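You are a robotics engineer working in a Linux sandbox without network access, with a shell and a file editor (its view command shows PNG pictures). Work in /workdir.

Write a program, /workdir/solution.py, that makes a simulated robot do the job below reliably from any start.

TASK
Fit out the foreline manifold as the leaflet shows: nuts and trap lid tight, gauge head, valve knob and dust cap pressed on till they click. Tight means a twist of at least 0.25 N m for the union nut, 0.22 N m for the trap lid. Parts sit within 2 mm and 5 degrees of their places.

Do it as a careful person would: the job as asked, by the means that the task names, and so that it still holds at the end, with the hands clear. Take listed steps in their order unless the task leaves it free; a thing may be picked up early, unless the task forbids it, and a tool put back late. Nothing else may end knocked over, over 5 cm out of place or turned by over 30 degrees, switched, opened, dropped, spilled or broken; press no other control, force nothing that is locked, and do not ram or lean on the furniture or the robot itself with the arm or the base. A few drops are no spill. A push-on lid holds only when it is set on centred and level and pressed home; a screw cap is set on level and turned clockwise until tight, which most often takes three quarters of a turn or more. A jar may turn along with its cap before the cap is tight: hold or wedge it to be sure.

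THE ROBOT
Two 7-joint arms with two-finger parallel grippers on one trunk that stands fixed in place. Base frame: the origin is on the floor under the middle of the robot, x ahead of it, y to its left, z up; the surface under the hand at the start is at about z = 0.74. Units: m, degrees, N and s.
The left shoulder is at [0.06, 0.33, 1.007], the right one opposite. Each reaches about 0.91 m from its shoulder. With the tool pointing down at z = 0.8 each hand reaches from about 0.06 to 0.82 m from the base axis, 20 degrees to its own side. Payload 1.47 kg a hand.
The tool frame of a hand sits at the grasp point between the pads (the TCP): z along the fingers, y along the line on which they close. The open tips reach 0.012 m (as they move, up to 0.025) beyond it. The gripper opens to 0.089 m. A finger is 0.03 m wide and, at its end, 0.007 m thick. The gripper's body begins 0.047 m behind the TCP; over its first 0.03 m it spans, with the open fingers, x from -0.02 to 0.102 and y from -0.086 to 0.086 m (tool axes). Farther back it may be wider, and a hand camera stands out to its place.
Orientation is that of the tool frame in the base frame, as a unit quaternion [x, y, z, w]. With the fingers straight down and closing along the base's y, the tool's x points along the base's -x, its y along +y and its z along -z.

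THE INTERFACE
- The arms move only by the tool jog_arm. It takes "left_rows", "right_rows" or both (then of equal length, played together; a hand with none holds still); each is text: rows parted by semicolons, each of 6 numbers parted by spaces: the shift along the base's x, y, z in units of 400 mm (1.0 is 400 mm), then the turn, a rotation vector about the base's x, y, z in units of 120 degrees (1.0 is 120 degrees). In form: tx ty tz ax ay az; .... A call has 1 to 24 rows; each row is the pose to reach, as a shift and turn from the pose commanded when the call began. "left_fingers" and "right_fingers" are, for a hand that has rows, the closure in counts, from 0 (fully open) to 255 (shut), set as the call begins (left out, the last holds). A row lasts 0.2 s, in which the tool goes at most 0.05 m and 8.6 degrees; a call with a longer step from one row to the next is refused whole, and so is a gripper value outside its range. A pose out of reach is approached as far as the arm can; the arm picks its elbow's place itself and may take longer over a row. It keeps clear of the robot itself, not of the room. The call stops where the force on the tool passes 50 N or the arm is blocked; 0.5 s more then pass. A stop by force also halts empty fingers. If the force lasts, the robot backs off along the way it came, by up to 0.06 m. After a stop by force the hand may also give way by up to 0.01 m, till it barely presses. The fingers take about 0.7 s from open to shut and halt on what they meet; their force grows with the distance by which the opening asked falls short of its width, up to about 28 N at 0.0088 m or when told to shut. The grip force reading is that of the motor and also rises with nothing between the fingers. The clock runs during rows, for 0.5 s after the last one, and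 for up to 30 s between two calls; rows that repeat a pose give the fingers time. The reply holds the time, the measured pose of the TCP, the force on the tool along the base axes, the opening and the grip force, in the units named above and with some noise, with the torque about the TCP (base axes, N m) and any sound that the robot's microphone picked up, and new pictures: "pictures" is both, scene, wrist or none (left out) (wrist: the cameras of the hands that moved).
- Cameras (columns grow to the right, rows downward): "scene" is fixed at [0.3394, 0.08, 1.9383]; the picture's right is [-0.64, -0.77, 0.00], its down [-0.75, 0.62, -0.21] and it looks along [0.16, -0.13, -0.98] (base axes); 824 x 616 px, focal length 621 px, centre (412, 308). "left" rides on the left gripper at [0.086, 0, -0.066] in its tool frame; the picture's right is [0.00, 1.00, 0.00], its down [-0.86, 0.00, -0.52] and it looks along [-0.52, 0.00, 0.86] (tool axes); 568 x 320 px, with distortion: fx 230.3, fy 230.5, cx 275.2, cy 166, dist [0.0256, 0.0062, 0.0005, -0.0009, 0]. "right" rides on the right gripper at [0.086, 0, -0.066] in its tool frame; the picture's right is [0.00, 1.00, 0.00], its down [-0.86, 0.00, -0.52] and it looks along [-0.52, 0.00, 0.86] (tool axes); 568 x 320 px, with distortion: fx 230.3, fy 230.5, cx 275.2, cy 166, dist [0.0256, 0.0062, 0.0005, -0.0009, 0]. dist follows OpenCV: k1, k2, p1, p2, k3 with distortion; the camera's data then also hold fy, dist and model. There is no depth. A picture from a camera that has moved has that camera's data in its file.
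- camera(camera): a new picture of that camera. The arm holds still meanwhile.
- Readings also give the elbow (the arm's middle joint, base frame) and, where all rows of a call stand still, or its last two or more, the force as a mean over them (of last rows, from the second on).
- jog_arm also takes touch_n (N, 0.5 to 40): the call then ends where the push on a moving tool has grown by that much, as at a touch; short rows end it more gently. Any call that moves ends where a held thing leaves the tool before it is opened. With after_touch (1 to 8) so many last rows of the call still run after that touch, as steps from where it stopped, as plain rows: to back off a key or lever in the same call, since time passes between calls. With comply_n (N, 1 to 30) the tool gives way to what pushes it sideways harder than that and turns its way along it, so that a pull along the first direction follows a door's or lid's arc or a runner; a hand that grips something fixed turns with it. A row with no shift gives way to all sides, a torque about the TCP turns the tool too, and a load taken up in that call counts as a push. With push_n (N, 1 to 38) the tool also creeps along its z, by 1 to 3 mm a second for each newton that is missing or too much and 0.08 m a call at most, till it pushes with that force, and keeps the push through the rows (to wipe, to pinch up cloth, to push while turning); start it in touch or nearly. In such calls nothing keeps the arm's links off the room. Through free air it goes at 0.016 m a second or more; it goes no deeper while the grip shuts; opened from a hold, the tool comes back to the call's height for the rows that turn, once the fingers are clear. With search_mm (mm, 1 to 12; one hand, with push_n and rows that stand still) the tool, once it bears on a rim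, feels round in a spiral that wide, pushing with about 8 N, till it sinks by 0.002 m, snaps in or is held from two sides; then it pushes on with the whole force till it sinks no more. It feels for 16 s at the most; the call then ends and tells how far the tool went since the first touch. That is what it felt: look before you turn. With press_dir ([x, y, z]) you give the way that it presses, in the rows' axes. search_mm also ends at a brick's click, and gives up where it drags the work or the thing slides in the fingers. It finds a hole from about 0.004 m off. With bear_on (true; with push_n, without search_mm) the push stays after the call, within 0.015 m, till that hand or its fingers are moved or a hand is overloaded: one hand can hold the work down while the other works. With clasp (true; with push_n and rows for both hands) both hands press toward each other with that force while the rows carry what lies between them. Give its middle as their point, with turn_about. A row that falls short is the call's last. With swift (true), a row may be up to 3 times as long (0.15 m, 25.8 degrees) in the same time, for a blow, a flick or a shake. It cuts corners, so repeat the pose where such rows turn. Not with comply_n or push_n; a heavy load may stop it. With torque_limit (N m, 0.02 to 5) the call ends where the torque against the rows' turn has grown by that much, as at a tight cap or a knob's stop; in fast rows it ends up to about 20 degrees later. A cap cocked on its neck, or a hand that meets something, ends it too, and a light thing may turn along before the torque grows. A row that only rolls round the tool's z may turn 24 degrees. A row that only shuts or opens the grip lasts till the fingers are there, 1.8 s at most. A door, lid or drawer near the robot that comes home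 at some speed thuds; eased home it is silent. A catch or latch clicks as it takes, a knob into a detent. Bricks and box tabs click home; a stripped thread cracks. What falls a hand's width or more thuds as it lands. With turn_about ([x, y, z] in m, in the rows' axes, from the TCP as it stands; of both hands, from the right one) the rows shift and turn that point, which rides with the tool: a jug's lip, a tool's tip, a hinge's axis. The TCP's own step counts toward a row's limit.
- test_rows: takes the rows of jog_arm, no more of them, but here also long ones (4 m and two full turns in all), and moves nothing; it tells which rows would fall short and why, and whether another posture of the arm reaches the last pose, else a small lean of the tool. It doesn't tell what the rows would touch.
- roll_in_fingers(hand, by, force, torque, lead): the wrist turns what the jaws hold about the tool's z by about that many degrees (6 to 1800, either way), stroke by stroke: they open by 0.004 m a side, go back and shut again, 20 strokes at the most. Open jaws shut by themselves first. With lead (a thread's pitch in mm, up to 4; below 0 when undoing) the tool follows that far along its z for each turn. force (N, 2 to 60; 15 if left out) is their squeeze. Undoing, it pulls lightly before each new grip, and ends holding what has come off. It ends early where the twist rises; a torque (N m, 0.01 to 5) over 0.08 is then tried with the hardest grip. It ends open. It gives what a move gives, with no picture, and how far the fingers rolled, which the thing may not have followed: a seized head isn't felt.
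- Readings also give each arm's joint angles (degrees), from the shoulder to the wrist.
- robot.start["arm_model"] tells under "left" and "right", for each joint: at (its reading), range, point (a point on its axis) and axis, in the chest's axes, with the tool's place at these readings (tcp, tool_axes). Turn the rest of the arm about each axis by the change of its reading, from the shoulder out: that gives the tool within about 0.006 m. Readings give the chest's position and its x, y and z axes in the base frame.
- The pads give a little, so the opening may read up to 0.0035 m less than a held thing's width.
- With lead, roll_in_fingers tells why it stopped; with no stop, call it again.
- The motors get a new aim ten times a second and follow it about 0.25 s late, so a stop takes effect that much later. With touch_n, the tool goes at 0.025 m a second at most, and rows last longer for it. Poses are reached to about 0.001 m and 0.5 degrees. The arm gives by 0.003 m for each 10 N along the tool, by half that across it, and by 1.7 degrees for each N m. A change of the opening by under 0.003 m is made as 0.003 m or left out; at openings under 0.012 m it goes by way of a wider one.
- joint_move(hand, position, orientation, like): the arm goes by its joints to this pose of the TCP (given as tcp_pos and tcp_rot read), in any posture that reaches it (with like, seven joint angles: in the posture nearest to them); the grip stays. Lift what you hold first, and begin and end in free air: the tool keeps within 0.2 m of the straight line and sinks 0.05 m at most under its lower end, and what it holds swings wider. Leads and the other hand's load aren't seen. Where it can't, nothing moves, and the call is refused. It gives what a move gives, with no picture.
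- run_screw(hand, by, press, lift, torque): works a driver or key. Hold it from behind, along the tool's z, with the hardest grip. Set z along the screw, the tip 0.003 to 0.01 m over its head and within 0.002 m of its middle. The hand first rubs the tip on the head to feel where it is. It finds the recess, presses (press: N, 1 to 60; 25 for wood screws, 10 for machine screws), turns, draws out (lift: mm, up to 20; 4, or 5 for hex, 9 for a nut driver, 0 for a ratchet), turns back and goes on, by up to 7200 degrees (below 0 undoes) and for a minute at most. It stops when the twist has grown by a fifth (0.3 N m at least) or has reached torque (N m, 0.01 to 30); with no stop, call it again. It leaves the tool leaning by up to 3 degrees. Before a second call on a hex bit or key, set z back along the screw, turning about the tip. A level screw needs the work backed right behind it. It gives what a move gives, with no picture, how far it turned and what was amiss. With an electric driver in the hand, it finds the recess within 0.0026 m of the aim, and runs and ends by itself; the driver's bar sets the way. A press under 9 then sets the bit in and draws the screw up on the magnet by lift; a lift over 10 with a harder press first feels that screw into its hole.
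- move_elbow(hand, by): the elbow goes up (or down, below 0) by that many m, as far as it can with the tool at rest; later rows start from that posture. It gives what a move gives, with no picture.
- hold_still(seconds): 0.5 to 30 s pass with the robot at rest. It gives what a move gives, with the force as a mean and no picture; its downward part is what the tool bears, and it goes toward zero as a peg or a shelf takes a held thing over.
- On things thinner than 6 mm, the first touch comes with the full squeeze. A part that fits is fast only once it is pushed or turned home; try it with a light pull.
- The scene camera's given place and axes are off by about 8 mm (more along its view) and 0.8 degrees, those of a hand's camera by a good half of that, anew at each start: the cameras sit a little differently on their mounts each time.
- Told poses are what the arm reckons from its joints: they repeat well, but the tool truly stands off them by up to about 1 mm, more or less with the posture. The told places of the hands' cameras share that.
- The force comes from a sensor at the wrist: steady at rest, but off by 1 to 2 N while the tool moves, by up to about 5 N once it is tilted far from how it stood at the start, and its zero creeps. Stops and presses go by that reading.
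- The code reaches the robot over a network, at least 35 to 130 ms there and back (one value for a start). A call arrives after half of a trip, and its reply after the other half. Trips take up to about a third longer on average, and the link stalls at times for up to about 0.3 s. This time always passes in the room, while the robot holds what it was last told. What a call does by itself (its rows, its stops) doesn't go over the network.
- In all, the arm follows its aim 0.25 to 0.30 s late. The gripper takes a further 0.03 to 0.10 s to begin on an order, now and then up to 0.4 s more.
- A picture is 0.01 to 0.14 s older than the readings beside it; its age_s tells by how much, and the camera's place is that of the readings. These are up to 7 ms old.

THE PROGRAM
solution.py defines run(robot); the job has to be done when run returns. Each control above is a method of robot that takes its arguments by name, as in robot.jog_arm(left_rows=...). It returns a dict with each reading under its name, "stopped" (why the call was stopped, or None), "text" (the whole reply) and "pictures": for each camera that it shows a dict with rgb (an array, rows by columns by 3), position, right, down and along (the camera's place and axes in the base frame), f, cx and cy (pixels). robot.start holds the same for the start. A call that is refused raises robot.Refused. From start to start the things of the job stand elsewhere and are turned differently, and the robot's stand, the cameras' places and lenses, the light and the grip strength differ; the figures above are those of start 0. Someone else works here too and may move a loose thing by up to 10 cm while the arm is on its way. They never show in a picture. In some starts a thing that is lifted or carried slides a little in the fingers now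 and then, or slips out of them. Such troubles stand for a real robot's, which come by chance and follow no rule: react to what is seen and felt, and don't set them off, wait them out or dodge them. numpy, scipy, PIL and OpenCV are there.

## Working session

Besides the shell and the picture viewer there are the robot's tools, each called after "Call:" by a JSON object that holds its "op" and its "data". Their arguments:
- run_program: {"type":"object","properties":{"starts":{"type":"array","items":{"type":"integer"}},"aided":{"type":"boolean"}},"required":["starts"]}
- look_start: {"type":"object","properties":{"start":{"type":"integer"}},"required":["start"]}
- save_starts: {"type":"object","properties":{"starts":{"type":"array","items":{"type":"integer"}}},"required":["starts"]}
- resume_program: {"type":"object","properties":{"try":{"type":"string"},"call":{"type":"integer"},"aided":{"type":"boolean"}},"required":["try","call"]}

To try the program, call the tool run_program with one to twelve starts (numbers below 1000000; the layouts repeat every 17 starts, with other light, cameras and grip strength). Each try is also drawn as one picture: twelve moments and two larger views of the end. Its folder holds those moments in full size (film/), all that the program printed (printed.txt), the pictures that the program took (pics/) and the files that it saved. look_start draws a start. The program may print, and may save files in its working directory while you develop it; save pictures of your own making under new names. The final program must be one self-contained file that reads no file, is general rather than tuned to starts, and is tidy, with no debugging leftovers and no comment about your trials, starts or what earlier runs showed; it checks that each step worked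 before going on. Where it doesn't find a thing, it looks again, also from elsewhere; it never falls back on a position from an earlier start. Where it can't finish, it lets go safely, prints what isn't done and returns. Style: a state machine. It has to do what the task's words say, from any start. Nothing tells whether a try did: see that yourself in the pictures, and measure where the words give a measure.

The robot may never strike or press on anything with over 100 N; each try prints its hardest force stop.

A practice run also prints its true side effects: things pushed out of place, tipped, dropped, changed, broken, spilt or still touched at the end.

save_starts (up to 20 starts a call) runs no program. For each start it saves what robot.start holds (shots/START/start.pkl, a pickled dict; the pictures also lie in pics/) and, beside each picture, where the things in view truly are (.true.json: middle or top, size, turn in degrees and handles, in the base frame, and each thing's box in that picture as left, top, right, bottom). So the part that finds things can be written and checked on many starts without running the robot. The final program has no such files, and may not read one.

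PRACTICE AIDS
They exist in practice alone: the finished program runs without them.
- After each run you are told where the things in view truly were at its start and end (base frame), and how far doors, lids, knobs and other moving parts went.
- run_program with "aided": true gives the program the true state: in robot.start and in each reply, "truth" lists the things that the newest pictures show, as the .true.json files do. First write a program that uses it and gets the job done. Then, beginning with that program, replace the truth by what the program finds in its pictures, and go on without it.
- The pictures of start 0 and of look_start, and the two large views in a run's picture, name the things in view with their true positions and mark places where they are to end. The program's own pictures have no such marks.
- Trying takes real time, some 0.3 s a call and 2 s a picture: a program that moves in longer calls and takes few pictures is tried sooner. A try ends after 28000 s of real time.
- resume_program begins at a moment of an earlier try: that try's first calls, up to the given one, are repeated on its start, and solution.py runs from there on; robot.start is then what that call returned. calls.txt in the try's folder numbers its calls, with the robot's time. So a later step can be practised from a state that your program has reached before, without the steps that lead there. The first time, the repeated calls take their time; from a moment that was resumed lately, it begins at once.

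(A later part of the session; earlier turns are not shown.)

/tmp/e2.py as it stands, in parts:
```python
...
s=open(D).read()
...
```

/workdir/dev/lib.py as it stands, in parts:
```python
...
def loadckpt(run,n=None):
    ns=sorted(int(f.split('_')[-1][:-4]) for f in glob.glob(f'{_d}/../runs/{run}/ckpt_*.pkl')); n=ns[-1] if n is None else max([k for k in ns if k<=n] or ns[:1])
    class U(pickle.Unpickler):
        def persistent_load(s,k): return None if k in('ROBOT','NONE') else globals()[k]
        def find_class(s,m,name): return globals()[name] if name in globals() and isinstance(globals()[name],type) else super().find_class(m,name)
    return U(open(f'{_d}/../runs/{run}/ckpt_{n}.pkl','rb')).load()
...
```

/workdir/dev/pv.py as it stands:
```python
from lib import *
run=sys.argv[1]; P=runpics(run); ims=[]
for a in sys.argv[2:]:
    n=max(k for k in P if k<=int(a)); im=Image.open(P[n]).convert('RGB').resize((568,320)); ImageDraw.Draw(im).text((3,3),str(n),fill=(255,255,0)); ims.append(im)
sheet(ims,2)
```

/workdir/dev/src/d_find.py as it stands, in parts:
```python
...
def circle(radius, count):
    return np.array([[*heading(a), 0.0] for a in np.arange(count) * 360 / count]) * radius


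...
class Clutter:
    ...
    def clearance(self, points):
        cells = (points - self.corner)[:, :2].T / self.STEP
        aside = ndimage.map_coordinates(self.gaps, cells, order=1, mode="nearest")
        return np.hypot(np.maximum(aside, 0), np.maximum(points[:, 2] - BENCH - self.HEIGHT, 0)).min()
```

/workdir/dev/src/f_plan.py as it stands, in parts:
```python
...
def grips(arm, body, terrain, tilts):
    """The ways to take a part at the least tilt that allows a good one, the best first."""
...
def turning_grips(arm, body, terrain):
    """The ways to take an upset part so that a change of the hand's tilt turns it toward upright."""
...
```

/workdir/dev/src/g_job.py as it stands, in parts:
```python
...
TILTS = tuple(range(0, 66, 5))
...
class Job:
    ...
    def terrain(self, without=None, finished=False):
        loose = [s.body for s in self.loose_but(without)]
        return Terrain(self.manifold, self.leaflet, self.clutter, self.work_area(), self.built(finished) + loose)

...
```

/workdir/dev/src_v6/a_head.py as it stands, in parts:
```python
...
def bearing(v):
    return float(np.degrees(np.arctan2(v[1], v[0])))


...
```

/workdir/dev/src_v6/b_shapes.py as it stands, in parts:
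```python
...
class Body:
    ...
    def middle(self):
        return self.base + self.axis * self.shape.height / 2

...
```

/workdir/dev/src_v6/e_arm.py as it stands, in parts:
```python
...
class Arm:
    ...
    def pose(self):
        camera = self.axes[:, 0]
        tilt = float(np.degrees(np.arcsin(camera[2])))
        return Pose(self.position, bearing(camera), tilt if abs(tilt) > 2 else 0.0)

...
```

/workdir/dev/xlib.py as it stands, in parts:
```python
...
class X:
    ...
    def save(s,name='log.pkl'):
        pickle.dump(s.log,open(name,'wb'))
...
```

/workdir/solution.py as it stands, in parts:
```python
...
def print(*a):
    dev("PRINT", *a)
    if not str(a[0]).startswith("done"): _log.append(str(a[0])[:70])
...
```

```bash
cd /workdir/dev && sed -n 441,860p src/g_job.py
```

```text
        for pose in viewpoints(grip, self.terrain()):
            travel(arm, pose, self.terrain(), grip.opening)
            seen = [s.body for s in self.survey(arm.look(), old.middle, 0.13)
                    if s.body.kind == old.kind and apart(s.body.middle, old.middle) < 0.02]
            if seen:
                break
            self.remember(old)
        if not seen and sum(alike(old, body) for body in self.refuted) < 2:
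            self.lose(old)
            self.refuted.append(old)
            raise Trouble(f"the {old.kind} is not where it was seen")
        body, yaw = seen[0] if seen else old, grip.pose.yaw
        if body.lying:
            yaw += wrap(4 * (bearing(body.axis) - yaw)) / 4
        self.grip = (body.axis @ old.axis > 0.9 and abs(body.lean - old.lean) < 5
                     and try_grip(arm, body, self.terrain(body), yaw, grip.pose.tilt, grip.later_tilt))
        dev("AGAIN", ((body.middle - old.middle) * 1e3).round(1), self.grip and round(self.grip.clearance * 1e3, 1))  #dev
        if self.grip and self.grip.clearance > 0.6 * min(grip.clearance, 0.01):
            return self.take
        self.remember(body)
        return self.choose

    # ------------------------------------------------------------ states: taking and carrying

    def shut_on(self, body, width):
        """Grips a part, which the fingers centre between them."""
        arm = self.arm
        opening, closing = arm.opening, arm.axes[:, 1]
        most = body.breadth(closing) if abs(body.axis @ closing) > 0.7 else width
        arm.set_fingers(0.0)
        reached = arm.opening
        if not width - 2.5 * MM < reached < most + 2.5 * MM:
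            arm.set_fingers(opening)
            raise Trouble(f"the fingers shut to {reached / MM:.0f} mm on the {body.kind}")
        arm.take_up(body.moved(closing * ((arm.position - body.middle) @ closing)))

    def take(self):
        """Feels the bench beside the part and grips the part at a known height over it."""
        grip, arm, rise = self.grip, self.arm, 0.0
        self.spurned.append((arm, grip.pose))
        travel(arm, grip.above, self.terrain(), grip.opening)
        self.lose(grip.body)
        lowest = grip.pose.at_height(BENCH + tip_drop(arm.opening, grip.pose.tilt))
        if arm.feel_down(lowest, 3 * MM) if grip.low_down else arm.slide(grip.pose, 5 * MM, touch_n=4):
            rise = arm.position[2] - lowest.position[2]
            if rise > 3.3 * MM:
                raise Trouble(f"a finger met something over the {grip.body.kind}")
        dev("LEVEL", round(BENCH + rise, 4), arm.read("wrist_force"), (arm.position - grip.pose.position).round(4))  #dev
        arm.go(grip.pose.shifted(UP * rise), 0.015)
        self.shut_on(grip.body.moved(UP * rise), grip.width)
        dev("HELD", grip.body.kind, "w %.4f" % arm.opening, (arm.load.base * 1e3).round(1))  #dev
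        sabotage(self)  #dev
        self.spurned.pop()
        self.level, self.misfit = BENCH + rise, False
        return self.set_down if self.relay else self.carry

    def over_port(self, height, offset=(0.0, 0.0), yaw=None):
        """The pose that holds the part's bottom at this height over its port's rim."""
        arm = self.arm
        offset = np.add(offset, self.stems.get(self.task.port, 0.0))
        pose = Pose(arm.rims[self.task.port] + [*offset, height], arm.pose.yaw if yaw is None else yaw)
        return pose.shifted(-pose.axes @ arm.load.base)

    def carry(self):
        rim = self.arm.rims[self.task.port]
        clear = self.stack_top(self.task.port) - rim[2] + 0.02
        travel(self.arm, self.over_port(clear, yaw=self.port_yaw(rim)), self.terrain())
        return self.seat

    def roomy_spots(self, radius):
        """Spots of the work area with room for a part, the handiest first."""
        area, spots = self.work_area(), disc_grid(self.manifold.origin, 0.5, 0.018)
        spots = spots[(spots[:, :2] @ area[:, :2].T + area[:, 2]).max(1) < -0.025]
        local = (spots - self.manifold.origin) @ level_axes(self.manifold.angle)
        room = np.linalg.norm(np.maximum(np.abs(local[:, :2]) - [0.05, 0.22], 0), axis=1)
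        for body in [s.body for s in self.loose] + self.barred:
            room = np.minimum(room, np.linalg.norm((spots - body.middle)[:, :2], axis=1) - body.spread)
        costs = (0.5 / room.clip(MM, 0.085) + 0.4 / self.manifold.from_edge(spots).clip(MM, 0.14)
                 + 6 * np.linalg.norm(spots - self.arm.position, axis=1) + 20 * (local[:, 0] > 0.02))
        return [spots[k] for k in np.argsort(costs) if room[k] > radius + 0.012]

    def free_pose(self):
        """A pose for setting the held part down, if may be where it can be brought on."""
        arm, grip = self.arm, self.grip
        now, later, spots = self.terrain(), self.terrain(finished=True), self.roomy_spots(grip.body.spread)
        demands = ((9 * MM, later), (3 * MM, now), (3 * MM, None))
        tilts = [grip.later_tilt] * (len(self.barred) < 4) + [grip.pose.tilt]
        port = self.manifold.socket(self.task.port).base
        for tilt, (least, terrain) in itertools.product(tilts, demands):
            for spot in spots if terrain else sorted(spots, key=lambda spot: apart(spot, port)):
                for pose in landings(arm, spot, tilt, grip.opening, now, least):
                    body = settled(pose.holding(arm.load))
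                    if terrain is None or any(onward.clearance > least
                                              for onward in self.onward_grips(self.task, body, terrain)):
                        return pose
                    if not body.lying:
                        break
        self.barred.clear()
        raise Trouble(f"there is no room to set the {arm.load.kind} down")

    def set_down(self):
        """Sets the held part on a spot that it has seen to be free, to be taken afresh."""
        arm, opening, pose = self.arm, self.grip.opening, self.free_pose()
        place = settled(pose.holding(arm.load))
        self.barred.append(place)
        travel(arm, pose.shifted(UP * HOVER), self.terrain())
        if pose.tilt < 50:
            self.survey(arm.look(), place.middle, 0.11, [arm.held, arm.held.moved(-UP * 0.012)])
            if self.terrain().clearance(pose.carry(skin_of(opening, arm.load))) < 2 * MM:
                raise Trouble("something stands where the bench seemed free")
        touched = arm.feel_down(pose, 4 * MM)
        dev("DOWN", touched, arm.held.foot.round(4), round(arm.held.lean), round(pose.tilt), round(arm.twist(pose)), arm.read("joint angles"))  #dev
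        if not touched or arm.held.foot[2] > BENCH + 0.014 + 0.004 * len(self.barred):
            arm.go(pose.shifted(UP * HOVER))
            raise Trouble("the bench is not free there")
        if self.misfit and arm.held.foot[2] < self.level + 1.2 * MM:
            self.note_misfit()
        self.misfit = False
        self.barred.clear()
        self.refuted.clear()
        self.remember(settled(arm.held))
        arm.let_go(opening)
        arm.go(pose.shifted(UP * HOVER), 0.02)
        return self.choose

    # ------------------------------------------------------------ states: fitting a part

    def depth(self):
        return float(self.arm.held.base[2] - self.arm.rims[self.task.port][2])

    def lower(self, offset):
        """Lowers the part, aiming afresh on the way, until it meets something."""
        way, above = FITS[self.task.kind], FITS[self.task.kind].entry + 2.5 * MM
        heights = np.linspace(self.depth(), above, int(abs(self.depth() - above) / 0.02) + 3)[1:]
        stages = [(height, 4 * MM) for height in heights]
        if way.entry - way.seat > 0.012:
            stages += [(way.entry - 3 * MM, MM), (way.seat + 2 * MM, 2.5 * MM)]
        for height, pace in stages + [(way.seat - 4 * MM, MM)]:
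            if self.arm.slide(self.over_port(height, offset), pace, touch_n=3.5 if pace == MM else 4):
                return

    def goes_on(self, offset):
        """Tries to set the part on at an offset.

        Only over a mate that is clamped does the hand feel round for the way in: it would drag a loose one.
        """
        arm, way = self.arm, FITS[self.task.kind]
        self.lower(offset)
        dev("SEAT", self.task.kind, (offset * 1e3).round(1), "depth %.1f" % (self.depth() * 1e3), ((arm.held.base - arm.rims[self.task.port])[:2] * 1e3).round(2))  #dev
        if way.pressed and way.on <= self.depth() < way.entry + 0.015:
            if way.snug:
                arm.push(self.over_port(way.home, offset), 17)
            else:
                outcome = arm.send([STILL] * 2, push_n=12, search_mm=3)
                dev("FELT", "depth %.1f" % (self.depth() * 1e3), ((arm.held.base - arm.rims[self.task.port])[:2] * 1e3).round(2), outcome)  #dev
                return "sank" in (outcome or "") or arm.clicked
        return way.is_on(self.depth())

    def seat(self):
        """Sets the part on. One that stops too high has mostly slid in the fingers, and is taken afresh.

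        If it had not slid, it is tried a little to each side the next time. A nut or lid that
        stops a little too high may have caught its thread all the same, so it is let go and gauged.
        """
        arm, task, way = self.arm, self.task, FITS[self.task.kind]
        arm.clicked, offsets = False, [np.zeros(3)]
        if task.misfits and not way.clicks:
            offsets += list(circle(0.9 * MM, 4) if task.misfits % 2 else circle(1.6 * MM, 6))
        for offset in offsets:
            if self.goes_on(offset[:2]):
                task.body = self.on_port(task, min(self.depth(), way.entry) if way.pressed else way.seat)
                arm.let_go(HOLDS[task.kind].width + 0.011)
                return self.screw if way.torque else self.press if way.pressed else self.check
            if not way.on <= self.depth() < way.entry + 2 * MM or way.clicks:
                break
            arm.go(self.over_port(way.entry + 4 * MM, offset[:2]), 5 * MM)
        self.misfit = True
        if way.torque and way.entry + MM < self.depth() < 0.012 and not task.misfits:
            task.body = self.on_port(task, self.depth())
            arm.let_go(HOLDS[task.kind].width + 0.011)
            return self.gauge
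        self.draw_off()
        raise Trouble(f"the {task} does not go on")

    def draw_off(self):
        """Lifts the part off its port slowly, since it may have caught there."""
        self.arm.go(self.arm.pose.shifted(UP * 0.014), 1.5 * MM)

    def twist_felt(self, zero):
        return float(self.arm.read("wrist_torque")[2] - zero)

    def screw(self):
        """Turns the nut or lid down stroke by stroke, and then by small steps to well over its torque."""
        arm, task, way, hold = self.arm, self.task, FITS[self.task.kind], HOLDS[self.task.kind]
        rim = arm.rims[task.port]
        ahead = (task.body.base[2] - self.on_port(task, way.home).base[2]) / PITCH * 360
        while ahead > -1100:
            arm.set_fingers(hold.width + 0.011)
            arm.roll(150 - arm.wrist_angle)
            height = way.home + max(ahead, 0) / 360 * PITCH + hold.low + tip_reach(hold.width)
            arm.go(Pose(rim + UP * height, arm.pose.yaw))
            zero = self.twist_felt(0.0)
            arm.set_fingers(0.0)
            if abs(arm.opening - hold.width) > 2.5 * MM:
                arm.set_fingers(hold.width + 0.011)
                raise Trouble(f"the {task} is not square in the fingers")
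            start = arm.wrist_angle
            while arm.wrist_angle > -140:
                free = ahead - (start - arm.wrist_angle) - 100
                pace = 10.0 if free > 10 else 2.0
                angle = min(arm.wrist_angle + 150, 16 * pace, max(free, 32))
                stopped = arm.roll(-angle, pace, angle / 360 * PITCH, torque_limit=0.15)
                dev("TURN", round(ahead - start + arm.wrist_angle), arm.read("wrist_torque"), arm.read("wrist_force"), bool(stopped))  #dev
                if stopped and self.tighten(zero):
                    dev("TIGHT", round(ahead - start + arm.wrist_angle))  #dev
                    arm.set_fingers(hold.width + 0.011)
                    task.body, task.fast = self.on_port(task, way.home), True
                    return self.check
            ahead -= start - arm.wrist_angle
        arm.set_fingers(hold.width + 0.011)
        raise Trouble(f"the {task} does not come tight")

    def tighten(self, zero):
        """Turns on by small steps; returns whether the twist has passed the torque asked for."""
        arm, torque, twists = self.arm, FITS[self.task.kind].torque, []
        while len(twists) < 12 and arm.wrist_angle > -168:
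            arm.roll(-2.0, 1.1)
            twists.append(self.twist_felt(zero))
            dev("NUDGE", round(arm.wrist_angle, 1), round(twists[-1], 2), arm.read("wrist_force"))  #dev
            if twists[-1] > 1.45 * torque:
                return True
            if len(twists) >= 5 and max(twists[-3:]) < 0.08:
                break
        return len(twists) >= 4 and min(twists[-4:]) > 1.15 * torque

    def tips_on(self, depth):
        """The pose in which the finger tips touch the top of the part when its bottom is at this depth."""
        kind, rim = self.task.kind, self.arm.rims[self.task.port]
        height = depth + SHAPES[kind].height + tip_reach(FITS[kind].span)
        return Pose(rim + [*np.add((0, 0), self.stems.get(self.task.port, 0.0)), height], self.port_yaw(rim))

    def feel_top(self):
        """The depth at which the finger tips find the part, or None if it is not on its port."""
        arm, task, way = self.arm, self.task, FITS[self.task.kind]
        thought = task.body.base[2] - self.on_port(task, 0.0).base[2]
        above = self.tips_on(max(way.entry, thought) + 0.012)
        if apart(arm.position, above.position) > 0.012:
            travel(arm, above, self.terrain())
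        else:
            arm.go(replace(above, yaw=arm.pose.yaw), 0.015)
            arm.roll(arm.twist(above) - arm.wrist_angle)
        arm.set_fingers(way.span)
        touched = arm.feel_down(self.tips_on(thought), thought - way.home + way.slack + 3 * MM)
        depth = arm.position[2] - self.tips_on(0.0).position[2]
        dev("TOP", task.kind, touched, "depth %.1f" % (depth * 1e3))  #dev
        return depth if touched and depth > way.home - way.slack else None

    def press(self):
        """Presses the part home with the shut finger tips, harder and harder until it clicks."""
        arm, task, way = self.arm, self.task, FITS[self.task.kind]
        if self.feel_top() is None:
            raise Trouble(f"the {task} is not under the fingers")
        home = self.tips_on(way.home)

        def enough(force):
            return force > 15 and (arm.clicked if way.clicks else arm.position[2] < home.position[2] + 0.5 * MM)

        short = arm.push(home.shifted(-UP * 4 * MM), 41, enough) - home.position[2]
        dev("PRESSED", task.kind, "depth %.1f" % ((way.home + short) * 1e3), arm.clicked)  #dev
        arm.go(home.shifted(UP * (short + 0.012)), 0.01)
        task.body = self.on_port(task, way.home + max(short, 0.0))
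        if short > (2.5 * MM if arm.clicked else 1.2 * MM):
            raise Trouble(f"the {task} does not go home")
        task.fast = True
        return self.check

    def view_port(self):
        """A view of the task's port from over it, and the things that may hide the part there."""
        arm, task = self.arm, self.task
        rim = arm.rims[task.port]
        over = Pose(np.append(rim[:2], self.stack_top(task.port) + 0.04), arm.pose.yaw)
        if apart(arm.position, rim) > 0.012:
            travel(arm, replace(over, yaw=self.port_yaw(rim)), self.terrain())
        else:
            arm.go(over, 0.02)
        arm.set_fingers(0.07)
        return arm.look(), [body for body in self.built() if body is not task.body
                            and body.top > rim[2] + FITS[task.kind].home]

    def check(self):
        """Looks at the part on its port; where the picture leaves doubt, it is examined."""
        task, rim = self.task, self.arm.rims[self.task.port]
        view, others = self.view_port()
        expected = Body(task.kind, rim + UP * FITS[task.kind].home)
        body, quality = fit_edges(view, expected, np.concatenate([LEVEL * MM, RISE * 0.5 * MM, TIP * 0.04]),
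                                  2 * MM, others)
        if task.kind == "union nut":
            kind = next(other.kind for other in self.tasks if other.port == task.port and other.step == 4)
            stem, clear = fit_edges(view, Body(kind, rim + UP * FITS[kind].home), LEVEL * MM, 2 * MM, [body])
            self.stems[task.port] = (stem.base - rim)[:2].clip(-1.3 * MM, 1.3 * MM) * (clear > 0.3)
            dev("STEM", kind, ((stem.base - rim) * 1e3).round(2), round(clear, 2))  #dev
        dev("CHECK", task.kind, ((body.middle - expected.middle) * 1e3).round(2), "lean %.1f q %.2f" % (body.lean, quality))  #dev
        if quality < 0.3 or body.lean > 3 or np.linalg.norm(body.middle - expected.middle) > 1.8 * MM:
            return self.examine
        return self.tick_off

    def examine(self):
        """Looks whether a doubtful part lies beside its seat; if not, it is gauged by touch."""
        task, way = self.task, FITS[self.task.kind]
        self.use(min(self.servers(task.port), key=lambda arm: arm is not self.arm))
        if task.fast or task.astray:
            task.astray = False
            return self.gauge
        (view, others), rim = self.view_port(), self.arm.rims[task.port]
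        shifts, freedoms = disc_grid(0, 0.022, MM), np.concatenate([LEVEL * 2 * MM, RISE * MM, TIP * 0.1])
        _, seated = fit_edges(view, Body(task.kind, rim + UP * way.seat), LEVEL * MM, 2 * MM, others)
        guesses = [Body(task.kind, rim + UP * way.entry).moved(0, turn) for turn in [0 * UP, *circle(0.2, 6)]]
        body, quality = max((fit_edges(view, guess.moved(shifts[view.match_edges(guess, shifts).argmax()]),
                                       freedoms, 0, others) for guess in guesses), key=lambda fit: fit[1])
        dev("ASTRAY", task.kind, ((body.base - rim) * 1e3).round(1), "lean %.1f q %.2f seated %.2f" % (body.lean, quality, seated))  #dev
        if quality < max(0.36, seated + 0.06) or (apart(body.middle, rim) < 4.5 * MM and body.lean < 7):
            return self.gauge
        task.tries += 2
        task.body, task.astray = Body(task.kind, np.append(body.middle[:2], rim[2] + way.entry)), True
        return self.take_off

    def gauge(self):
        """Feels how high a doubtful part stands on its port, and goes on by that."""
        task, way = self.task, FITS[self.task.kind]
        self.arm.clicked, depth = False, self.feel_top()
        self.arm.go(self.arm.pose.shifted(UP * 0.012), 0.01)
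        if depth is None:
            self.lose(task.body)
            self.upset.add(task.kind)
            task.body, task.fast = None, False
            for port in PORTS:
                self.doubt_port(port)
            raise Trouble(f"the {task.kind} is not on its port")
        if depth < way.home + 1.4 * MM and task.fast == bool(way.torque or way.pressed):
            return self.tick_off
        task.tries += 2
        task.body = Body(task.kind, self.arm.rims[task.port] + UP * (depth - 0.7 * MM))
        if way.torque and way.is_on(depth):
            return self.screw
        return self.press if way.pressed and depth < way.entry + 0.5 * MM else self.take_off

    def take_off(self):
        """Takes a part that does not sit right off its port again."""
        arm, task, body = self.arm, self.task, self.task.body
        self.grip = Grip(arm, body, grip_pose(body, arm.pose.yaw, 0), HOLDS[task.kind].width,
                         opening=2 * body.shape.radius + 0.014)
        arm.go(self.grip.pose.at_height(arm.position[2]), opening=self.grip.opening)
        arm.set_fingers(self.grip.opening)
        if arm.slide(self.grip.pose, 3 * MM, touch_n=4) and arm.position[2] > self.grip.pose.position[2] + 2 * MM:
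            raise Trouble(f"a finger met something beside the {task}")
        self.shut_on(body, self.grip.width)
        task.body, task.astray, task.fast = None, False, False
        self.upset.add(task.kind)
        self.draw_off()
        return self.set_down

    def tick_off(self):
        self.task.done = True
        print(f"done: {self.task}")
        return self.choose

    # ------------------------------------------------------------ setbacks and the end

    def recover(self, trouble):
        """Counts a setback and picks the state that makes it good."""
        self.task.tries += 1
        if not self.calibrated:
            return self.calibrate if self.manifold else self.find_work
        if isinstance(trouble, Dropped):
            self.note_drop(self.arm.held)
            self.arm.load = None
        return self.set_down if self.arm.load else self.choose

    def note_misfit(self):
        """A part that sat well in the fingers did not go on: it may be upside down, or its mate amiss."""
        self.task.misfits += 1
        self.upset.add(self.task.kind)
        if self.task.misfits > 1:
            self.doubt_port(self.task.port)

    def note_drop(self, body):
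        """A part that fell may lie any way up, and may have landed on a port or knocked what is on one."""
        self.lose(body)
        self.upset.add(body.kind)
        self.refuted.clear()
        for port in PORTS:
            distance = apart(self.manifold.socket(port).base, body.middle)
            if port == self.task.port and distance < 0.04 and not self.relay:
                self.task.body = self.on_port(self.task, FITS[body.kind].seat)
            elif distance < 0.07:
                self.doubt_port(port)

    def finish(self):
        for arm in self.arms if self.manifold else ():
            try:
                if arm.load:
                    self.set_down()
                self.park(arm)
            except (Trouble, self.robot.Refused) as trouble:
                print(f"the {arm.side} hand stays where it is: {trouble}")
        for task in self.open_tasks:
            print(f"not done: {task}")
        if not self.open_tasks:
            print("the manifold is fitted out")


def run(robot):
    Job(robot).run()
```

```bash
cd /workdir/dev && cp -r src src_v7 && EYE=$(python -c "import json;print(json.load(open('../runs/026_start131/pics/000_scene.json'))['position'])"); python build.py dev 026_start131 494 "{'scene_eye': $EYE}" && ls -la ../solution.py && cat build.py
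```

```text
2472 lines
-rw-r--r-- 1 agent agent 131322 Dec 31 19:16 ../solution.py
import glob,os,sys,base64,zlib
d=os.path.dirname(os.path.abspath(__file__))
s=''.join(open(f).read() for f in sorted(glob.glob(d+'/src/*.py')))
if len(sys.argv)>1:
    s+=open(d+'/devtail.py').read()
    r=None
    if len(sys.argv)>3: r=(int(sys.argv[3]),base64.b64encode(zlib.compress(open(f'{d}/../runs/{sys.argv[2]}/ckpt_{sys.argv[3]}.pkl','rb').read())).decode(),eval(sys.argv[4]) if len(sys.argv)>4 else {})
    s+='RESUME = %r\n'%(r,)
    if os.environ.get('SAB'): s+=open(d+'/'+os.environ['SAB']).read()
else: s=''.join(l for l in s.splitlines(True) if not l.rstrip().endswith('#dev')).replace('def run(self, first=None):','def run(self):')
compile(s,'solution.py','exec'); open(d+'/../solution.py','w').write(s); print(s.count('\n'),'lines')
```

Call:
{"op": "resume_program", "data": {"try": "026_start131", "call": 494}}

```text
start 131: the program ran to its end; ended at 1169 s after 141 calls; force stops 0; side effects: none; picture: runs/029_start131/film.png
truly, at the start (base frame, m): small centring ring middle [0.479, 0.183, 0.745], turned 89.0 degrees; gauge tube middle [0.414, -0.277, 0.766], turned 165.0 degrees; small centring ring middle [0.665, -0.044, 0.745], turned 118.0 degrees; valve housing middle [0.452, -0.389, 0.763], turned 82.0 degrees; small centring ring middle [0.658, -0.185, 0.745], turned -70.0 degrees; blanking stopper middle [0.513, -0.27, 0.756], turned 166.0 degrees; small centring ring middle [0.465, -0.094, 0.745], turned -164.0 degrees; hose nozzle middle [0.661, -0.381, 0.765], turned -82.0 degrees; drying cartridge middle [0.618, 0.374, 0.763], turned 48.0 degrees; large centring ring middle [0.488, 0.111, 0.745], turned -10.0 degrees; union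 nut middle [0.497, 0.326, 0.752], turned 127.0 degrees; union nut middle [0.396, 0.127, 0.752], turned -169.0 degrees; union nut middle [0.691, 0.073, 0.752], turned 163.0 degrees; union nut middle [0.398, 0.044, 0.752], turned -107.0 degrees; gauge head middle [0.627, -0.297, 0.758], turned -70.0 degrees; valve knob middle [0.539, -0.393, 0.748], turned -25.0 degrees
truly, at the end (base frame, m): gauge tube middle [0.575, 0.051, 0.821], turned 168.0 degrees; valve housing middle [0.576, -0.031, 0.818], turned 80.0 degrees; blanking stopper middle [0.575, -0.111, 0.811], turned -122.0 degrees; hose nozzle middle [0.575, -0.189, 0.82], turned -77.0 degrees; union nut middle [0.575, -0.11, 0.793], turned 164.0 degrees; union nut middle [0.575, -0.03, 0.793], turned 157.0 degrees; union nut middle [0.662, 0.476, 0.766], turned 67.0 degrees; union nut middle [0.575, 0.05, 0.793], turned -140.0 degrees; gauge head middle [0.627, -0.297, 0.758], turned -70.0 degrees; valve knob middle [0.539, -0.393, 0.748], turned -25.0 degrees; dust cap middle [0.443, -0.026, 0.752], turned 103.0 degrees; trap lid middle [0.575, 0.132, 0.819], turned 41.0 degrees; yellow plug middle [0.382, 0.494, 0.746], turned 0.0 degrees; orange plug middle [0.424, 0.494, 0.746], turned 0.0 degrees; green plug middle [0.466, 0.494, 0.746], turned 0.0 degrees
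done 14;  setback: no hand can get at the union nut | setback: no hand can get at the union nut | setback: no hand can get at the union nut | setback: no hand can get at the union nut | setback: no hand can get at the union nut
```

```bash
cd /workdir/dev && grep -v "^.*PUSH\|TURN\|NUDGE" ../runs/029_start131/log.txt | cut -c1-260 | head -120; cat o8.py
```

```text
 494    0.0 STATE choose union nut on the spare port left
 494    0.0 STATE search union nut on the spare port left
 496  883.9 SEEN [('dust cap', [0.4437, -0.0263], 0, 0.97, 0.67, 1.0)]
 496  883.9 STATE choose union nut on the spare port left
 496  883.9 STATE search union nut on the spare port left
 498  892.1 SEEN [('dust cap', [0.4439, -0.027], 0, 0.98, 0.69, 1.0)]
 498  892.1 STATE choose union nut on the spare port left
 498  892.1 STATE search union nut on the spare port left
 501  903.1 SEEN [('dust cap', [0.4438, -0.0265], 0, 1.0, 0.59, 1.0)]
 501  903.1 STATE choose union nut on the spare port left
 501  903.1 STATE search union nut on the spare port left
 503  907.6 JUMP left [-53.7 -40.8  -1.2 133.6  -0.4  87.3 -89.5] [-0.0009  0.0004  0.0001]
 503  907.6 HIDDEN [0.0]
 504  907.6 SEEN [('union nut', [0.4961, 0.3246], 0, 1.02, 0.75, 1.0), ('gauge head', [0.6278, -0.2965], 0, 1.0, 0.74, 1.0), ('dust cap', [0.4434, -0.0268], 0, 0.98, 0.69, 1.0), ('valve knob', [0.5401, -0.3939], 0, 0.98, 0.79, 1.0), ('union nut', [0.6614, 0.47
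 504  907.6 STATE choose union nut on the spare port left
 504  907.6 CHOSE union nut on the pump port left [0.4961 0.3246 0.74  ] lean 0 yaw -31 tilt 0 clr 37.1 cost 3.8 relay 0
 504  907.6 STATE approach union nut on the pump port left
 505  917.3 JUMP left [  -2.    -2.     2.7  106.2   -0.1   75.7 -120. ] [0.     0.0007 0.    ]
 507  921.1 SEEN [('union nut', [0.4975, 0.3262], 0, 0.99, 0.6, 1.0)]
 507  921.1 AGAIN [1.4 1.6 0. ] 37.0
 507  921.1 STATE take union nut on the pump port left
 510  930.7 LEVEL 0.7406 [ 0.  -0.1  0.5] [-0.0002  0.     -0.0099]
 512  933.6 HELD union nut w 0.0516 [-0.   0.2 28.9]
 512  933.6 STATE set_down union nut on the pump port left
 515  938.2 SEEN []
 517  943.2 DOWN True [0.4498 0.168  0.7404] 1 0 -45 [ 17.4  12.7   4.9 139.   -2.3  28.3 -43.2]
 519  946.0 STATE choose union nut on the pump port left
 519  946.0 CHOSE union nut on the spare port right [0.4498 0.168  0.74  ] lean 0 yaw 22 tilt 0 clr 27.6 cost 3.8  0
 519  946.0 STATE approach union nut on the spare port left
 522  952.0 JUMP left [-52.7 -40.8  -1.5 133.5  -1.1  87.3 -43.5] [ 0.      0.0005 -0.0001]
 523  955.0 JUMP right [ 47.6  -1.7   4.3 105.6   0.2  76.2 -60.2] [-0.0004  0.0003  0.0001]
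 526  959.6 SEEN [('union nut', [0.4501, 0.1674], 0, 1.05, 0.51, 1.0)]
 526  959.6 AGAIN [ 0.3 -0.6  0. ] 26.9
 526  959.6 STATE take union nut on the spare port right
 529  970.3 LEVEL 0.7401 [ 0.6 -0.8  0.6] [ 0.0003 -0.0005 -0.0103]
 531  973.0 HELD union nut w 0.0512 [ 0.6 -0.  29.2]
 531  973.0 STATE carry union nut on the spare port right
 534  978.8 STATE seat union nut on the spare port right
 539  986.8 SEAT union nut [0. 0.] depth -2.7 [-0.04  0.56]
 540  987.9 STATE screw union nut on the spare port right
 568 1046.4 TIGHT 84
 569 1047.5 STATE check union nut on the spare port right
 572 1050.9 STEM blanking stopper [ 1.22 -0.98  5.  ] 0.41
 572 1050.9 CHECK union nut [-0.57  0.05 -0.3 ] lean 0.6 q 0.45
 572 1050.9 STATE tick_off union nut on the spare port right
 572 1050.9 PRINT done: union nut on the spare port
 572 1050.9 STATE choose union nut on the spare port right
 572 1050.9 PRINT setback: no hand can get at the union nut
 572 1050.9 STATE choose union nut on the pump port right
 572 1050.9 STATE search union nut on the pump port right
 574 1056.4 JUMP right [-55.5 -40.8   0.3 133.6   0.2  87.2  31.4] [ 0.0001 -0.0001 -0.0003]
 575 1058.9 JUMP left [-15.1  -2.    1.6 106.1   0.   76.   -0.3] [-0.0012  0.0007  0.    ]
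 577 1062.7 SEEN [('union nut', [0.6625, 0.475], 90, 0.69, 0.54, 1.0)]
 577 1062.7 STATE choose union nut on the pump port left
 577 1062.7 PRINT setback: no hand can get at the union nut
 577 1062.7 STATE choose union nut on the pump port left
 577 1062.7 STATE search union nut on the pump port left
 579 1066.3 SEEN [('union nut', [0.6623, 0.4751], 90, 0.68, 0.53, 1.0)]
 579 1066.3 STATE choose union nut on the pump port left
 579 1066.3 PRINT setback: no hand can get at the union nut
 579 1066.3 STATE choose union nut on the pump port left
 579 1066.3 STATE search union nut on the pump port left
 581 1069.9 SEEN [('union nut', [0.6624, 0.4755], 90, 0.68, 0.52, 1.0)]
 581 1069.9 STATE choose union nut on the pump port left
 581 1069.9 PRINT setback: no hand can get at the union nut
 581 1069.9 STATE choose union nut on the pump port left
 581 1069.9 STATE search union nut on the pump port left
 583 1073.5 SEEN [('union nut', [0.6627, 0.4753], 90, 0.68, 0.54, 1.0)]
 583 1073.5 STATE choose union nut on the pump port left
 583 1073.5 PRINT setback: no hand can get at the union nut
 583 1073.5 STATE choose union nut on the pump port left
 583 1073.5 STATE search union nut on the pump port left
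 585 1077.0 SEEN [('union nut', [0.6625, 0.4752], 90, 0.68, 0.56, 1.0)]
 585 1077.0 STATE choose union nut on the pump port left
 585 1077.0 PRINT setback: no hand can get at the union nut
 585 1077.0 STATE choose union nut on the pump port left
 585 1077.0 STATE search union nut on the pump port left
 587 1080.6 SEEN [('union nut', [0.6625, 0.4752], 90, 0.68, 0.54, 1.0)]
 587 1080.6 STATE choose union nut on the pump port left
 587 1080.6 PRINT setback: no hand can get at the union nut
 587 1080.6 STATE choose union nut on the pump port left
 587 1080.6 STATE search union nut on the pump port left
 589 1084.2 SEEN [('union nut', [0.6624, 0.4754], 90, 0.69, 0.54, 1.0)]
 589 1084.2 STATE choose union nut on the pump port left
 589 1084.2 PRINT setback: no hand can get at the union nut
 589 1084.2 STATE choose union nut on the pump port left
 589 1084.2 STATE search union nut on the pump port left
 591 1087.8 SEEN [('union nut', [0.6624, 0.4751], 90, 0.69, 0.52, 1.0)]
 591 1087.8 STATE choose union nut on the pump port left
 591 1087.8 PRINT setback: no hand can get at the union nut
 591 1087.8 STATE choose union nut on the pump port left
 591 1087.8 STATE search union nut on the pump port left
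 593 1091.3 SEEN [('union nut', [0.6627, 0.4749], 90, 0.68, 0.54, 1.0)]
 593 1091.3 STATE choose union nut on the pump port left
 593 1091.3 PRINT setback: no hand can get at the union nut
 593 1091.3 STATE choose union nut on the pump port left
 593 1091.3 STATE search union nut on the pump port left
 595 1094.9 SEEN [('union nut', [0.6623, 0.4754], 90, 0.69, 0.54, 1.0)]
 595 1094.9 STATE choose union nut on the pump port left
 595 1094.9 PRINT setback: no hand can get at the union nut
 595 1094.9 STATE choose union nut on the pump port left
 595 1094.9 STATE search union nut on the pump port left
 597 1098.5 SEEN [('union nut', [0.6625, 0.4752], 90, 0.69, 0.54, 1.0)]
 597 1098.5 STATE choose union nut on the pump port left
 597 1098.5 PRINT setback: no hand can get at the union nut
 597 1098.5 STATE choose union nut on the pump port left
 597 1098.5 STATE search union nut on the pump port left
 599 1102.2 SEEN [('union nut', [0.6625, 0.4752], 90, 0.69, 0.53, 1.0)]
 599 1102.2 STATE choose union nut on the pump port left
 599 1102.2 PRINT setback: no hand can get at the union nut
 599 1102.2 STATE choose union nut on the pump port left
 599 1102.2 STATE search union nut on the pump port left
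 601 1105.8 SEEN [('union nut', [0.6625, 0.4753], 90, 0.67, 0.52, 1.0)]
 601 1105.8 STATE choose union nut on the pump port left
 601 1105.8 PRINT setback: no hand can get at the union nut
 601 1105.8 STATE choose union nut on the pump port left
 601 1105.8 STATE search union nut on the pump port left
 603 1109.4 SEEN [('union nut', [0.6625, 0.4751], 90, 0.67, 0.55, 1.0)]
 603 1109.4 STATE choose union nut on the pump port left
 603 1109.4 PRINT setback: no hand can get at the union nut
from u1 import *
run='026_start131'; C,P=calls(run),runpics(run); job=loadckpt(run,521); K=Clutter(job.manifold)
for m in [k for k in P if int(sys.argv[1])<k<=521]:
    v=getview(run,m,job,C,P); B=mkbench(job,v)
    if 'scene' in P[m]: v.screens=[]
    for s in job.loose:
        if v.sees(s.body.middle[None]).all(): B.strike_out(s.body)
    K.note(B); L=K.floor[K.gaps<0]-job.manifold.origin; print(m,L.min(0).round(3) if len(L) else None)
job.clutter=K; body=[s.body for s in job.loose if s.body.lying][0]; print(body.middle-job.manifold.origin,bearing(body.axis),K.clearance(body.middle[None]))
T=job.terrain(body); task=[t for t in job.open_tasks][0]
for arm in job.arms:
    for g in turning_grips(arm,body,T)[:4]+[None]+grips(arm,body,T,TILTS)[:6]:
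        print(arm.side,g and 'yaw %.0f tilt %.0f later %.0f clr %.1f cost %.1f w %.1f'%(g.pose.yaw,g.pose.tilt,g.later_tilt,g.clearance*1e3,g.cost,g.width*1e3))
```

View /workdir/runs/029_start131/film.png

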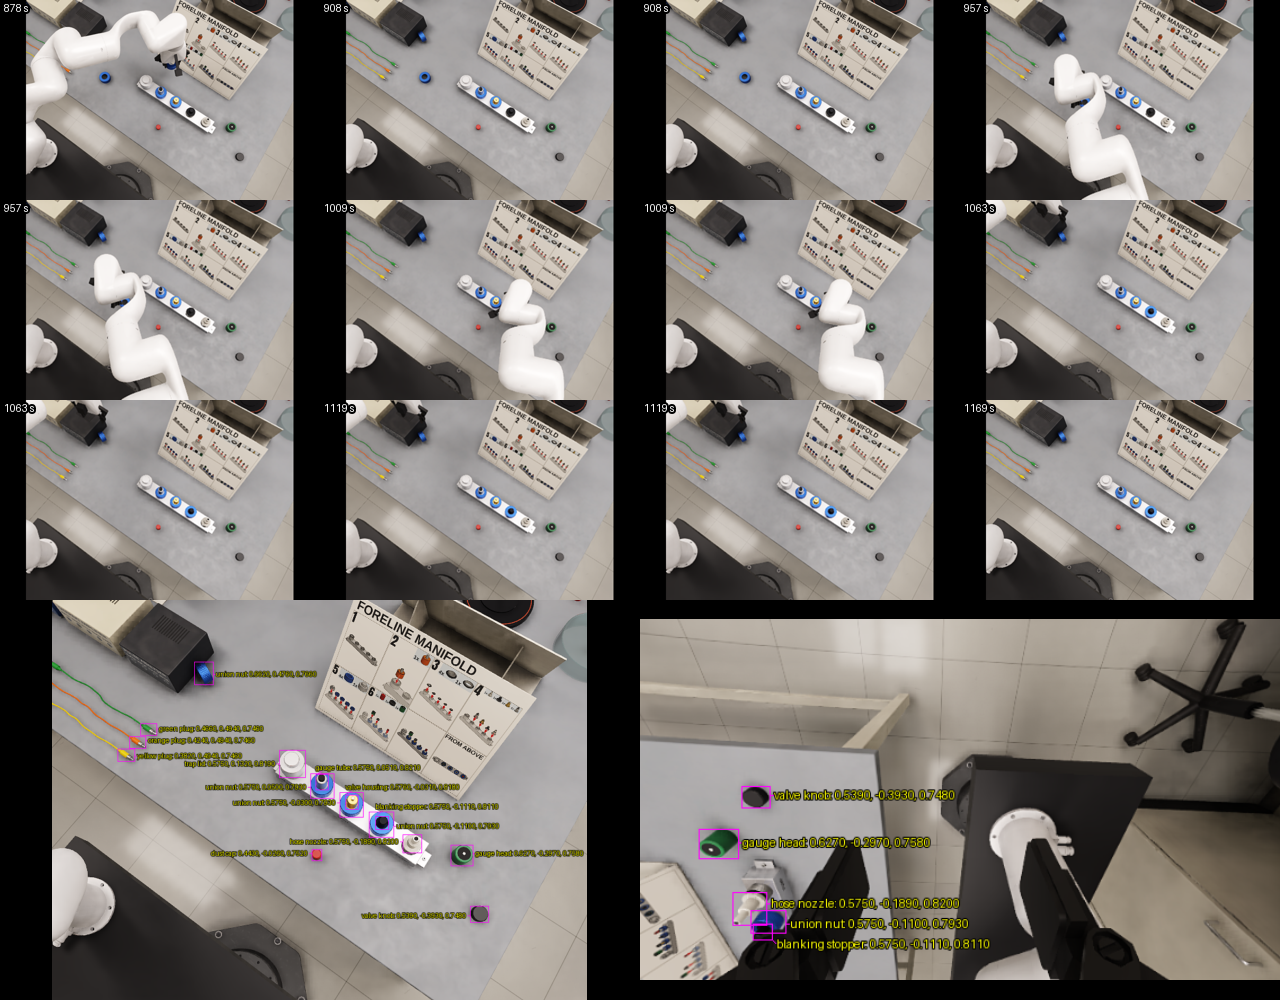

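```bash
cd /workdir/dev && cat devtail.py | head -80; ls ../runs/029_start131 | head -30; cat u1.py; cat o7.py
```

```text
import builtins, pickle, time, traceback
_log = []; _state = {"t": 0.0, "n": 0}
np.set_printoptions(precision=4, suppress=True, linewidth=250, legacy="1.25")
def dev(*a):
    with open("log.txt", "a") as f: builtins.print("%4d %6.1f" % (_state["n"], _state["t"]), *a, file=f)
def print(*a):
    dev("PRINT", *a)
    if not str(a[0]).startswith("done"): _log.append(str(a[0])[:70])
class Proxy:
    def __init__(s, r): s.r = r; s.start = r.start; s.Refused = r.Refused
    def __getattr__(s, name):
        def call(**k):
            if time.time() - _state.setdefault("t0", time.time()) > LIMIT: raise RuntimeError("dev time limit")
            q = getattr(s.r, name)(**k); _state["n"] += 1; _state["t"] = q.get("t", _state["t"])
            h = "left" if "left_rows" in k else "right" if "right_rows" in k else k.get("hand")
            extra = [l for l in q["text"].split("\n") if not l.startswith(("left_", "right_", "chest", "t:", "left joints", "right joints", "truth", "taken"))]
            with open("calls.log", "a") as f:
                builtins.print(_state["n"], _state["t"], name, {a: (b.count(";") + 1 if a.endswith("rows") else b) for a, b in k.items()},
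                    *([q[h + "_" + n] for n in ("tcp_pos", "tcp_rot", "wrist_force", "wrist_torque", "grip_width", "joint angles", "elbow")] if h else []), extra or "", file=f)
            if q.get("truth"):
                with open("truth.log", "a") as f: builtins.print(_state["n"], [(t["name"], t["centre"], t.get("tilt")) for t in (q["truth"]["things"] if isinstance(q["truth"], dict) else q["truth"])], file=f)
            if any("heard" in l or "out of reach" in l for l in extra): dev("TEXT", extra)
            return q
        return call
import io, base64, zlib
class _P(pickle.Pickler):
    def persistent_id(s, o):
        if isinstance(o, Proxy): return "ROBOT"
        if isinstance(o, View): return "NONE"
        if isinstance(o, dict) and "rgb" in o: return "NONE"
        if isinstance(o, type) and o.__module__ == Job.__module__: return o.__name__
def checkpoint(job):
    with open("ckpt_%d.pkl" % _state["n"], "wb") as f: _P(f).dump(job)
def restore(data, robot):
    class U(pickle.Unpickler):
        def persistent_load(s, k): return robot if k == "ROBOT" else None if k == "NONE" else globals()[k]
    return U(io.BytesIO(zlib.decompress(base64.b64decode(data)))).load()
SABOTAGE = None; LIMIT = 2700
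def sabotage(job):
    if SABOTAGE: SABOTAGE(job)
def run(robot):
    robot = Proxy(robot); first = None; t0 = time.time()
    if RESUME:
        job = restore(RESUME[1], robot); _state["n"] = RESUME[0]; first = job.choose
        job.__dict__.setdefault('clutter', Clutter(job.manifold))
        for k, v in RESUME[2].items(): job.__dict__.setdefault(k, v)
    else: job = Job(robot)
    try: job.run(first)
    except Exception: dev(traceback.format_exc()); _log.append(traceback.format_exc()[-300:])
    dev("REAL", time.time() - t0)
    builtins.print("done %d; " % sum(t.done for t in job.tasks), " | ".join([l for l in _log if not l.startswith("not done")][-5:]))
calls.log
calls.txt
ckpt_494.pkl
ckpt_496.pkl
ckpt_498.pkl
ckpt_501.pkl
ckpt_504.pkl
ckpt_519.pkl
ckpt_572.pkl
ckpt_577.pkl
ckpt_579.pkl
ckpt_581.pkl
ckpt_583.pkl
ckpt_585.pkl
ckpt_587.pkl
ckpt_589.pkl
ckpt_591.pkl
ckpt_593.pkl
ckpt_595.pkl
ckpt_597.pkl
ckpt_599.pkl
ckpt_601.pkl
ckpt_603.pkl
ckpt_605.pkl
ckpt_607.pkl
ckpt_609.pkl
ckpt_611.pkl
ckpt_613.pkl
ckpt_615.pkl
ckpt_617.pkl
from lib import *
def getview(run,n,job,C,P):
    if 'scene' in P[n]:
        q=json.load(open(P[n][:-4]+'.json')); q['rgb']=np.array(Image.open(P[n]).convert('RGB')); return View(q,job.scene_correction)
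    return armview(run,n,job,C,P)
def mkbench(job,v): return Bench(v,job.manifold,job.manifold.blocks()+job.leaflet.blocks()+[box_round(b) for b in job.built()])
if __name__=='__main__':
    run,kind=sys.argv[1:3]; spot=np.array([float(sys.argv[3]),float(sys.argv[4]),BENCH]); lean=int(sys.argv[5]); C,P=calls(run),runpics(run); ims=[]
    for n in map(int,sys.argv[6:]):
        job=loadckpt(run,n); v=getview(run,n,job,C,P); B=mkbench(job,v); pl=disc_grid(spot,0.03,4*MM); odd=B.odd_places(pl)
        G=sorted(B.guesses(pl,kind,lean),key=lambda g:-g[0])[:4]; S=[B.sighting(g[1]) for g in G]
        print(n,len(odd),'nearest odd',min([apart(o,spot) for o in odd],default=9),[(round(g[0],2),round(bearing(s.body.axis)),((s.body.middle-spot)[:2]*1e3).round(0).tolist(),round(s.colours,2),round(s.edges,2),round(s.share,2)) for g,s in zip(G,S)])
        if S: s=max(S,key=lambda s:s.worth); ims.append(overlay(v,[s.body],half=int(0.045/v.pixel_size(spot)),scale=6,text=str(n)))
    sheet(ims,4,size=300)
from u1 import *
ims=[]
for run in sys.argv[1:]:
    C,P=calls(run),runpics(run); job=loadckpt(run,1); K=Clutter(job.manifold)
    ns=[int(l.split()[0]) for l in open(f'../runs/{run}/log.txt') if ' SEEN ' in l[:20]]
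    worst=9
    for i,n in enumerate(ns):
        m=max(k for k in P if k<=n) if i else min(k for k in P if 'scene' in P[k])
        job=loadckpt(run,n-1); v=getview(run,m,job,C,P)
        if 'scene' in P[m]: 
            for a in job.arms: a.readings=job.arms[0].readings
            v.screens=[b for a in job.arms for b in a.blocks()] if i==0 else []
            if i: continue
        B=mkbench(job,v)
        for s in job.loose:
            if v.sees(s.body.middle[None]).all(): B.strike_out(s.body)
        K.note(B)
        inner=K.gaps[:60,:150].min(); worst=min(worst,inner)
        if i==0: first=K.gaps.copy()
    im=np.dstack([first<0,K.gaps<0,K.bare*0.4])*255; im=Image.fromarray(im[::-1,::-1].astype(np.uint8)).resize((420,200),0); ImageDraw.Draw(im).text((3,3),run,fill=(255,255,255)); ims.append(im)
    L=K.floor[K.gaps<0]-job.manifold.origin
    print(run,'inner gap %.3f'%worst,'box',L.min(0)[:2].round(3) if len(L) else None,L.max(0)[:2].round(3) if len(L) else None)
sheet(ims,3)
```

```bash
cd /workdir/dev && cat > o10.py <<'E'
from u1 import *
run='029_start131'; job=loadckpt(run,int(sys.argv[1])); K=job.clutter
body=[s.body for s in job.loose if s.body.lying][0]; print(body.middle,body.middle-job.manifold.origin,bearing(body.axis),K.clearance(body.middle[None]))
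img=np.zeros(K.covered.shape+(3,),np.uint8); img[K.bare]=(90,90,90); img[K.covered&~K.bare]=(255,255,0); img[K.gaps<K.SHADOW]=(255,128,0); img[K.gaps<0]=(255,0,0)
img=cv2.resize(img,None,fx=6,fy=6,interpolation=cv2.INTER_NEAREST)
c=(body.middle-K.corner)[:2]/K.STEP*6+3; cv2.circle(img,(int(c[1]),int(c[0])),26,(0,0,255),2)
cv2.imwrite('/tmp/a.png',img[::-1,::-1,::-1])
T=job.terrain(body)
for arm in job.arms:
    for g in turning_grips(arm,body,T)[:4]+[None]+grips(arm,body,T,TILTS)[:6]:
        print(arm.side,g and 'yaw %.0f tilt %.0f later %.0f clr %.1f cost %.1f w %.1f'%(g.pose.yaw,g.pose.tilt,g.later_tilt,g.clearance*1e3,g.cost,g.width*1e3))
E
PYTHONPATH=. python o10.py 583; python pv.py 029_start131 583; cp /tmp/a.png /tmp/b.png;  PYTHONPATH=. python o10.py 583 >/dev/null
```

```text
Traceback (most recent call last):
  File "/workdir/dev/o10.py", line 1, in <module>
    from u1 import *
  File "/workdir/dev/u1.py", line 1, in <module>
    from lib import *
  File "/workdir/dev/lib.py", line 4, in <module>
    for _f in sorted(glob.glob(_d+'/src/*.py')): exec(compile(open(_f).read(),_f,'exec'))
                                                 ~~~~^^^^^^^^^^^^^^^^^^^^^^^^^^^^^^^^^^^^
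  File "/workdir/dev/src/a_head.py", line 13, in <module>
    import cv2
ModuleNotFoundError: No module named 'cv2'
Traceback (most recent call last):
  File "/workdir/dev/o10.py", line 1, in <module>
    from u1 import *
  File "/workdir/dev/u1.py", line 1, in <module>
    from lib import *
  File "/workdir/dev/lib.py", line 4, in <module>
    for _f in sorted(glob.glob(_d+'/src/*.py')): exec(compile(open(_f).read(),_f,'exec'))
                                                 ~~~~^^^^^^^^^^^^^^^^^^^^^^^^^^^^^^^^^^^^
  File "/workdir/dev/src/a_head.py", line 13, in <module>
    import cv2
ModuleNotFoundError: No module named 'cv2'
```

```bash
cd /workdir/dev && echo "$PYTHONPATH"; python o10.py 583; cp /tmp/a.png /tmp/b.png; python pv.py 029_start131 583; python - <<'E'
from PIL import Image
a=Image.open('/tmp/b.png').convert('RGB'); b=Image.open('/tmp/a.png').convert('RGB')
im=Image.new('RGB',(max(a.width,b.width),a.height+b.height)); im.paste(a,(0,0)); im.paste(b,(0,a.height)); im.save('/tmp/c.png'); print(im.size)
E
```

```text
(1136, 640)Traceback (most recent call last):
  File "/workdir/dev/o10.py", line 3, in <module>
    body=[s.body for s in job.loose if s.body.lying][0]; print(body.middle,body.middle-job.manifold.origin,bearing(body.axis),K.clearance(body.middle[None]))
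         ~~~~~~~~~~~~~~~~~~~~~~~~~~~~~~~~~~~~~~~~~~~^^^
IndexError: list index out of range
```

```bash
cd /workdir/dev && sed -i "s/^body=.*/body=resting('union nut',np.array([0.6625,0.4752,BENCH]),90,float(sys.argv[2])); print(body.middle-job.manifold.origin,K.clearance(body.middle[None]))/" o10.py && python u1.py 029_start131 "union nut" 0.6625 0.4752 90 583 && python o10.py 583 158; cp /tmp/a.png /tmp/b.png; python pv.py 029_start131 583; python - <<'E'
from PIL import Image
a=Image.open('/tmp/b.png').convert('RGB'); b=Image.open('/tmp/a.png').convert('RGB')
im=Image.new('RGB',(max(a.width,b.width),a.height+b.height)); im.paste(a,(0,0)); im.paste(b,(0,a.height)); im.save('/tmp/c.png'); print(im.size)
E
```

```text
583 153 nearest odd 0.0 [(np.float64(0.7), -23, [0.0, 0.0], 0.73, 0.44, 1.0)]
[0.0873 0.5055 0.0259] 0.021454271215473057
right None
left None
(1260, 920)
```

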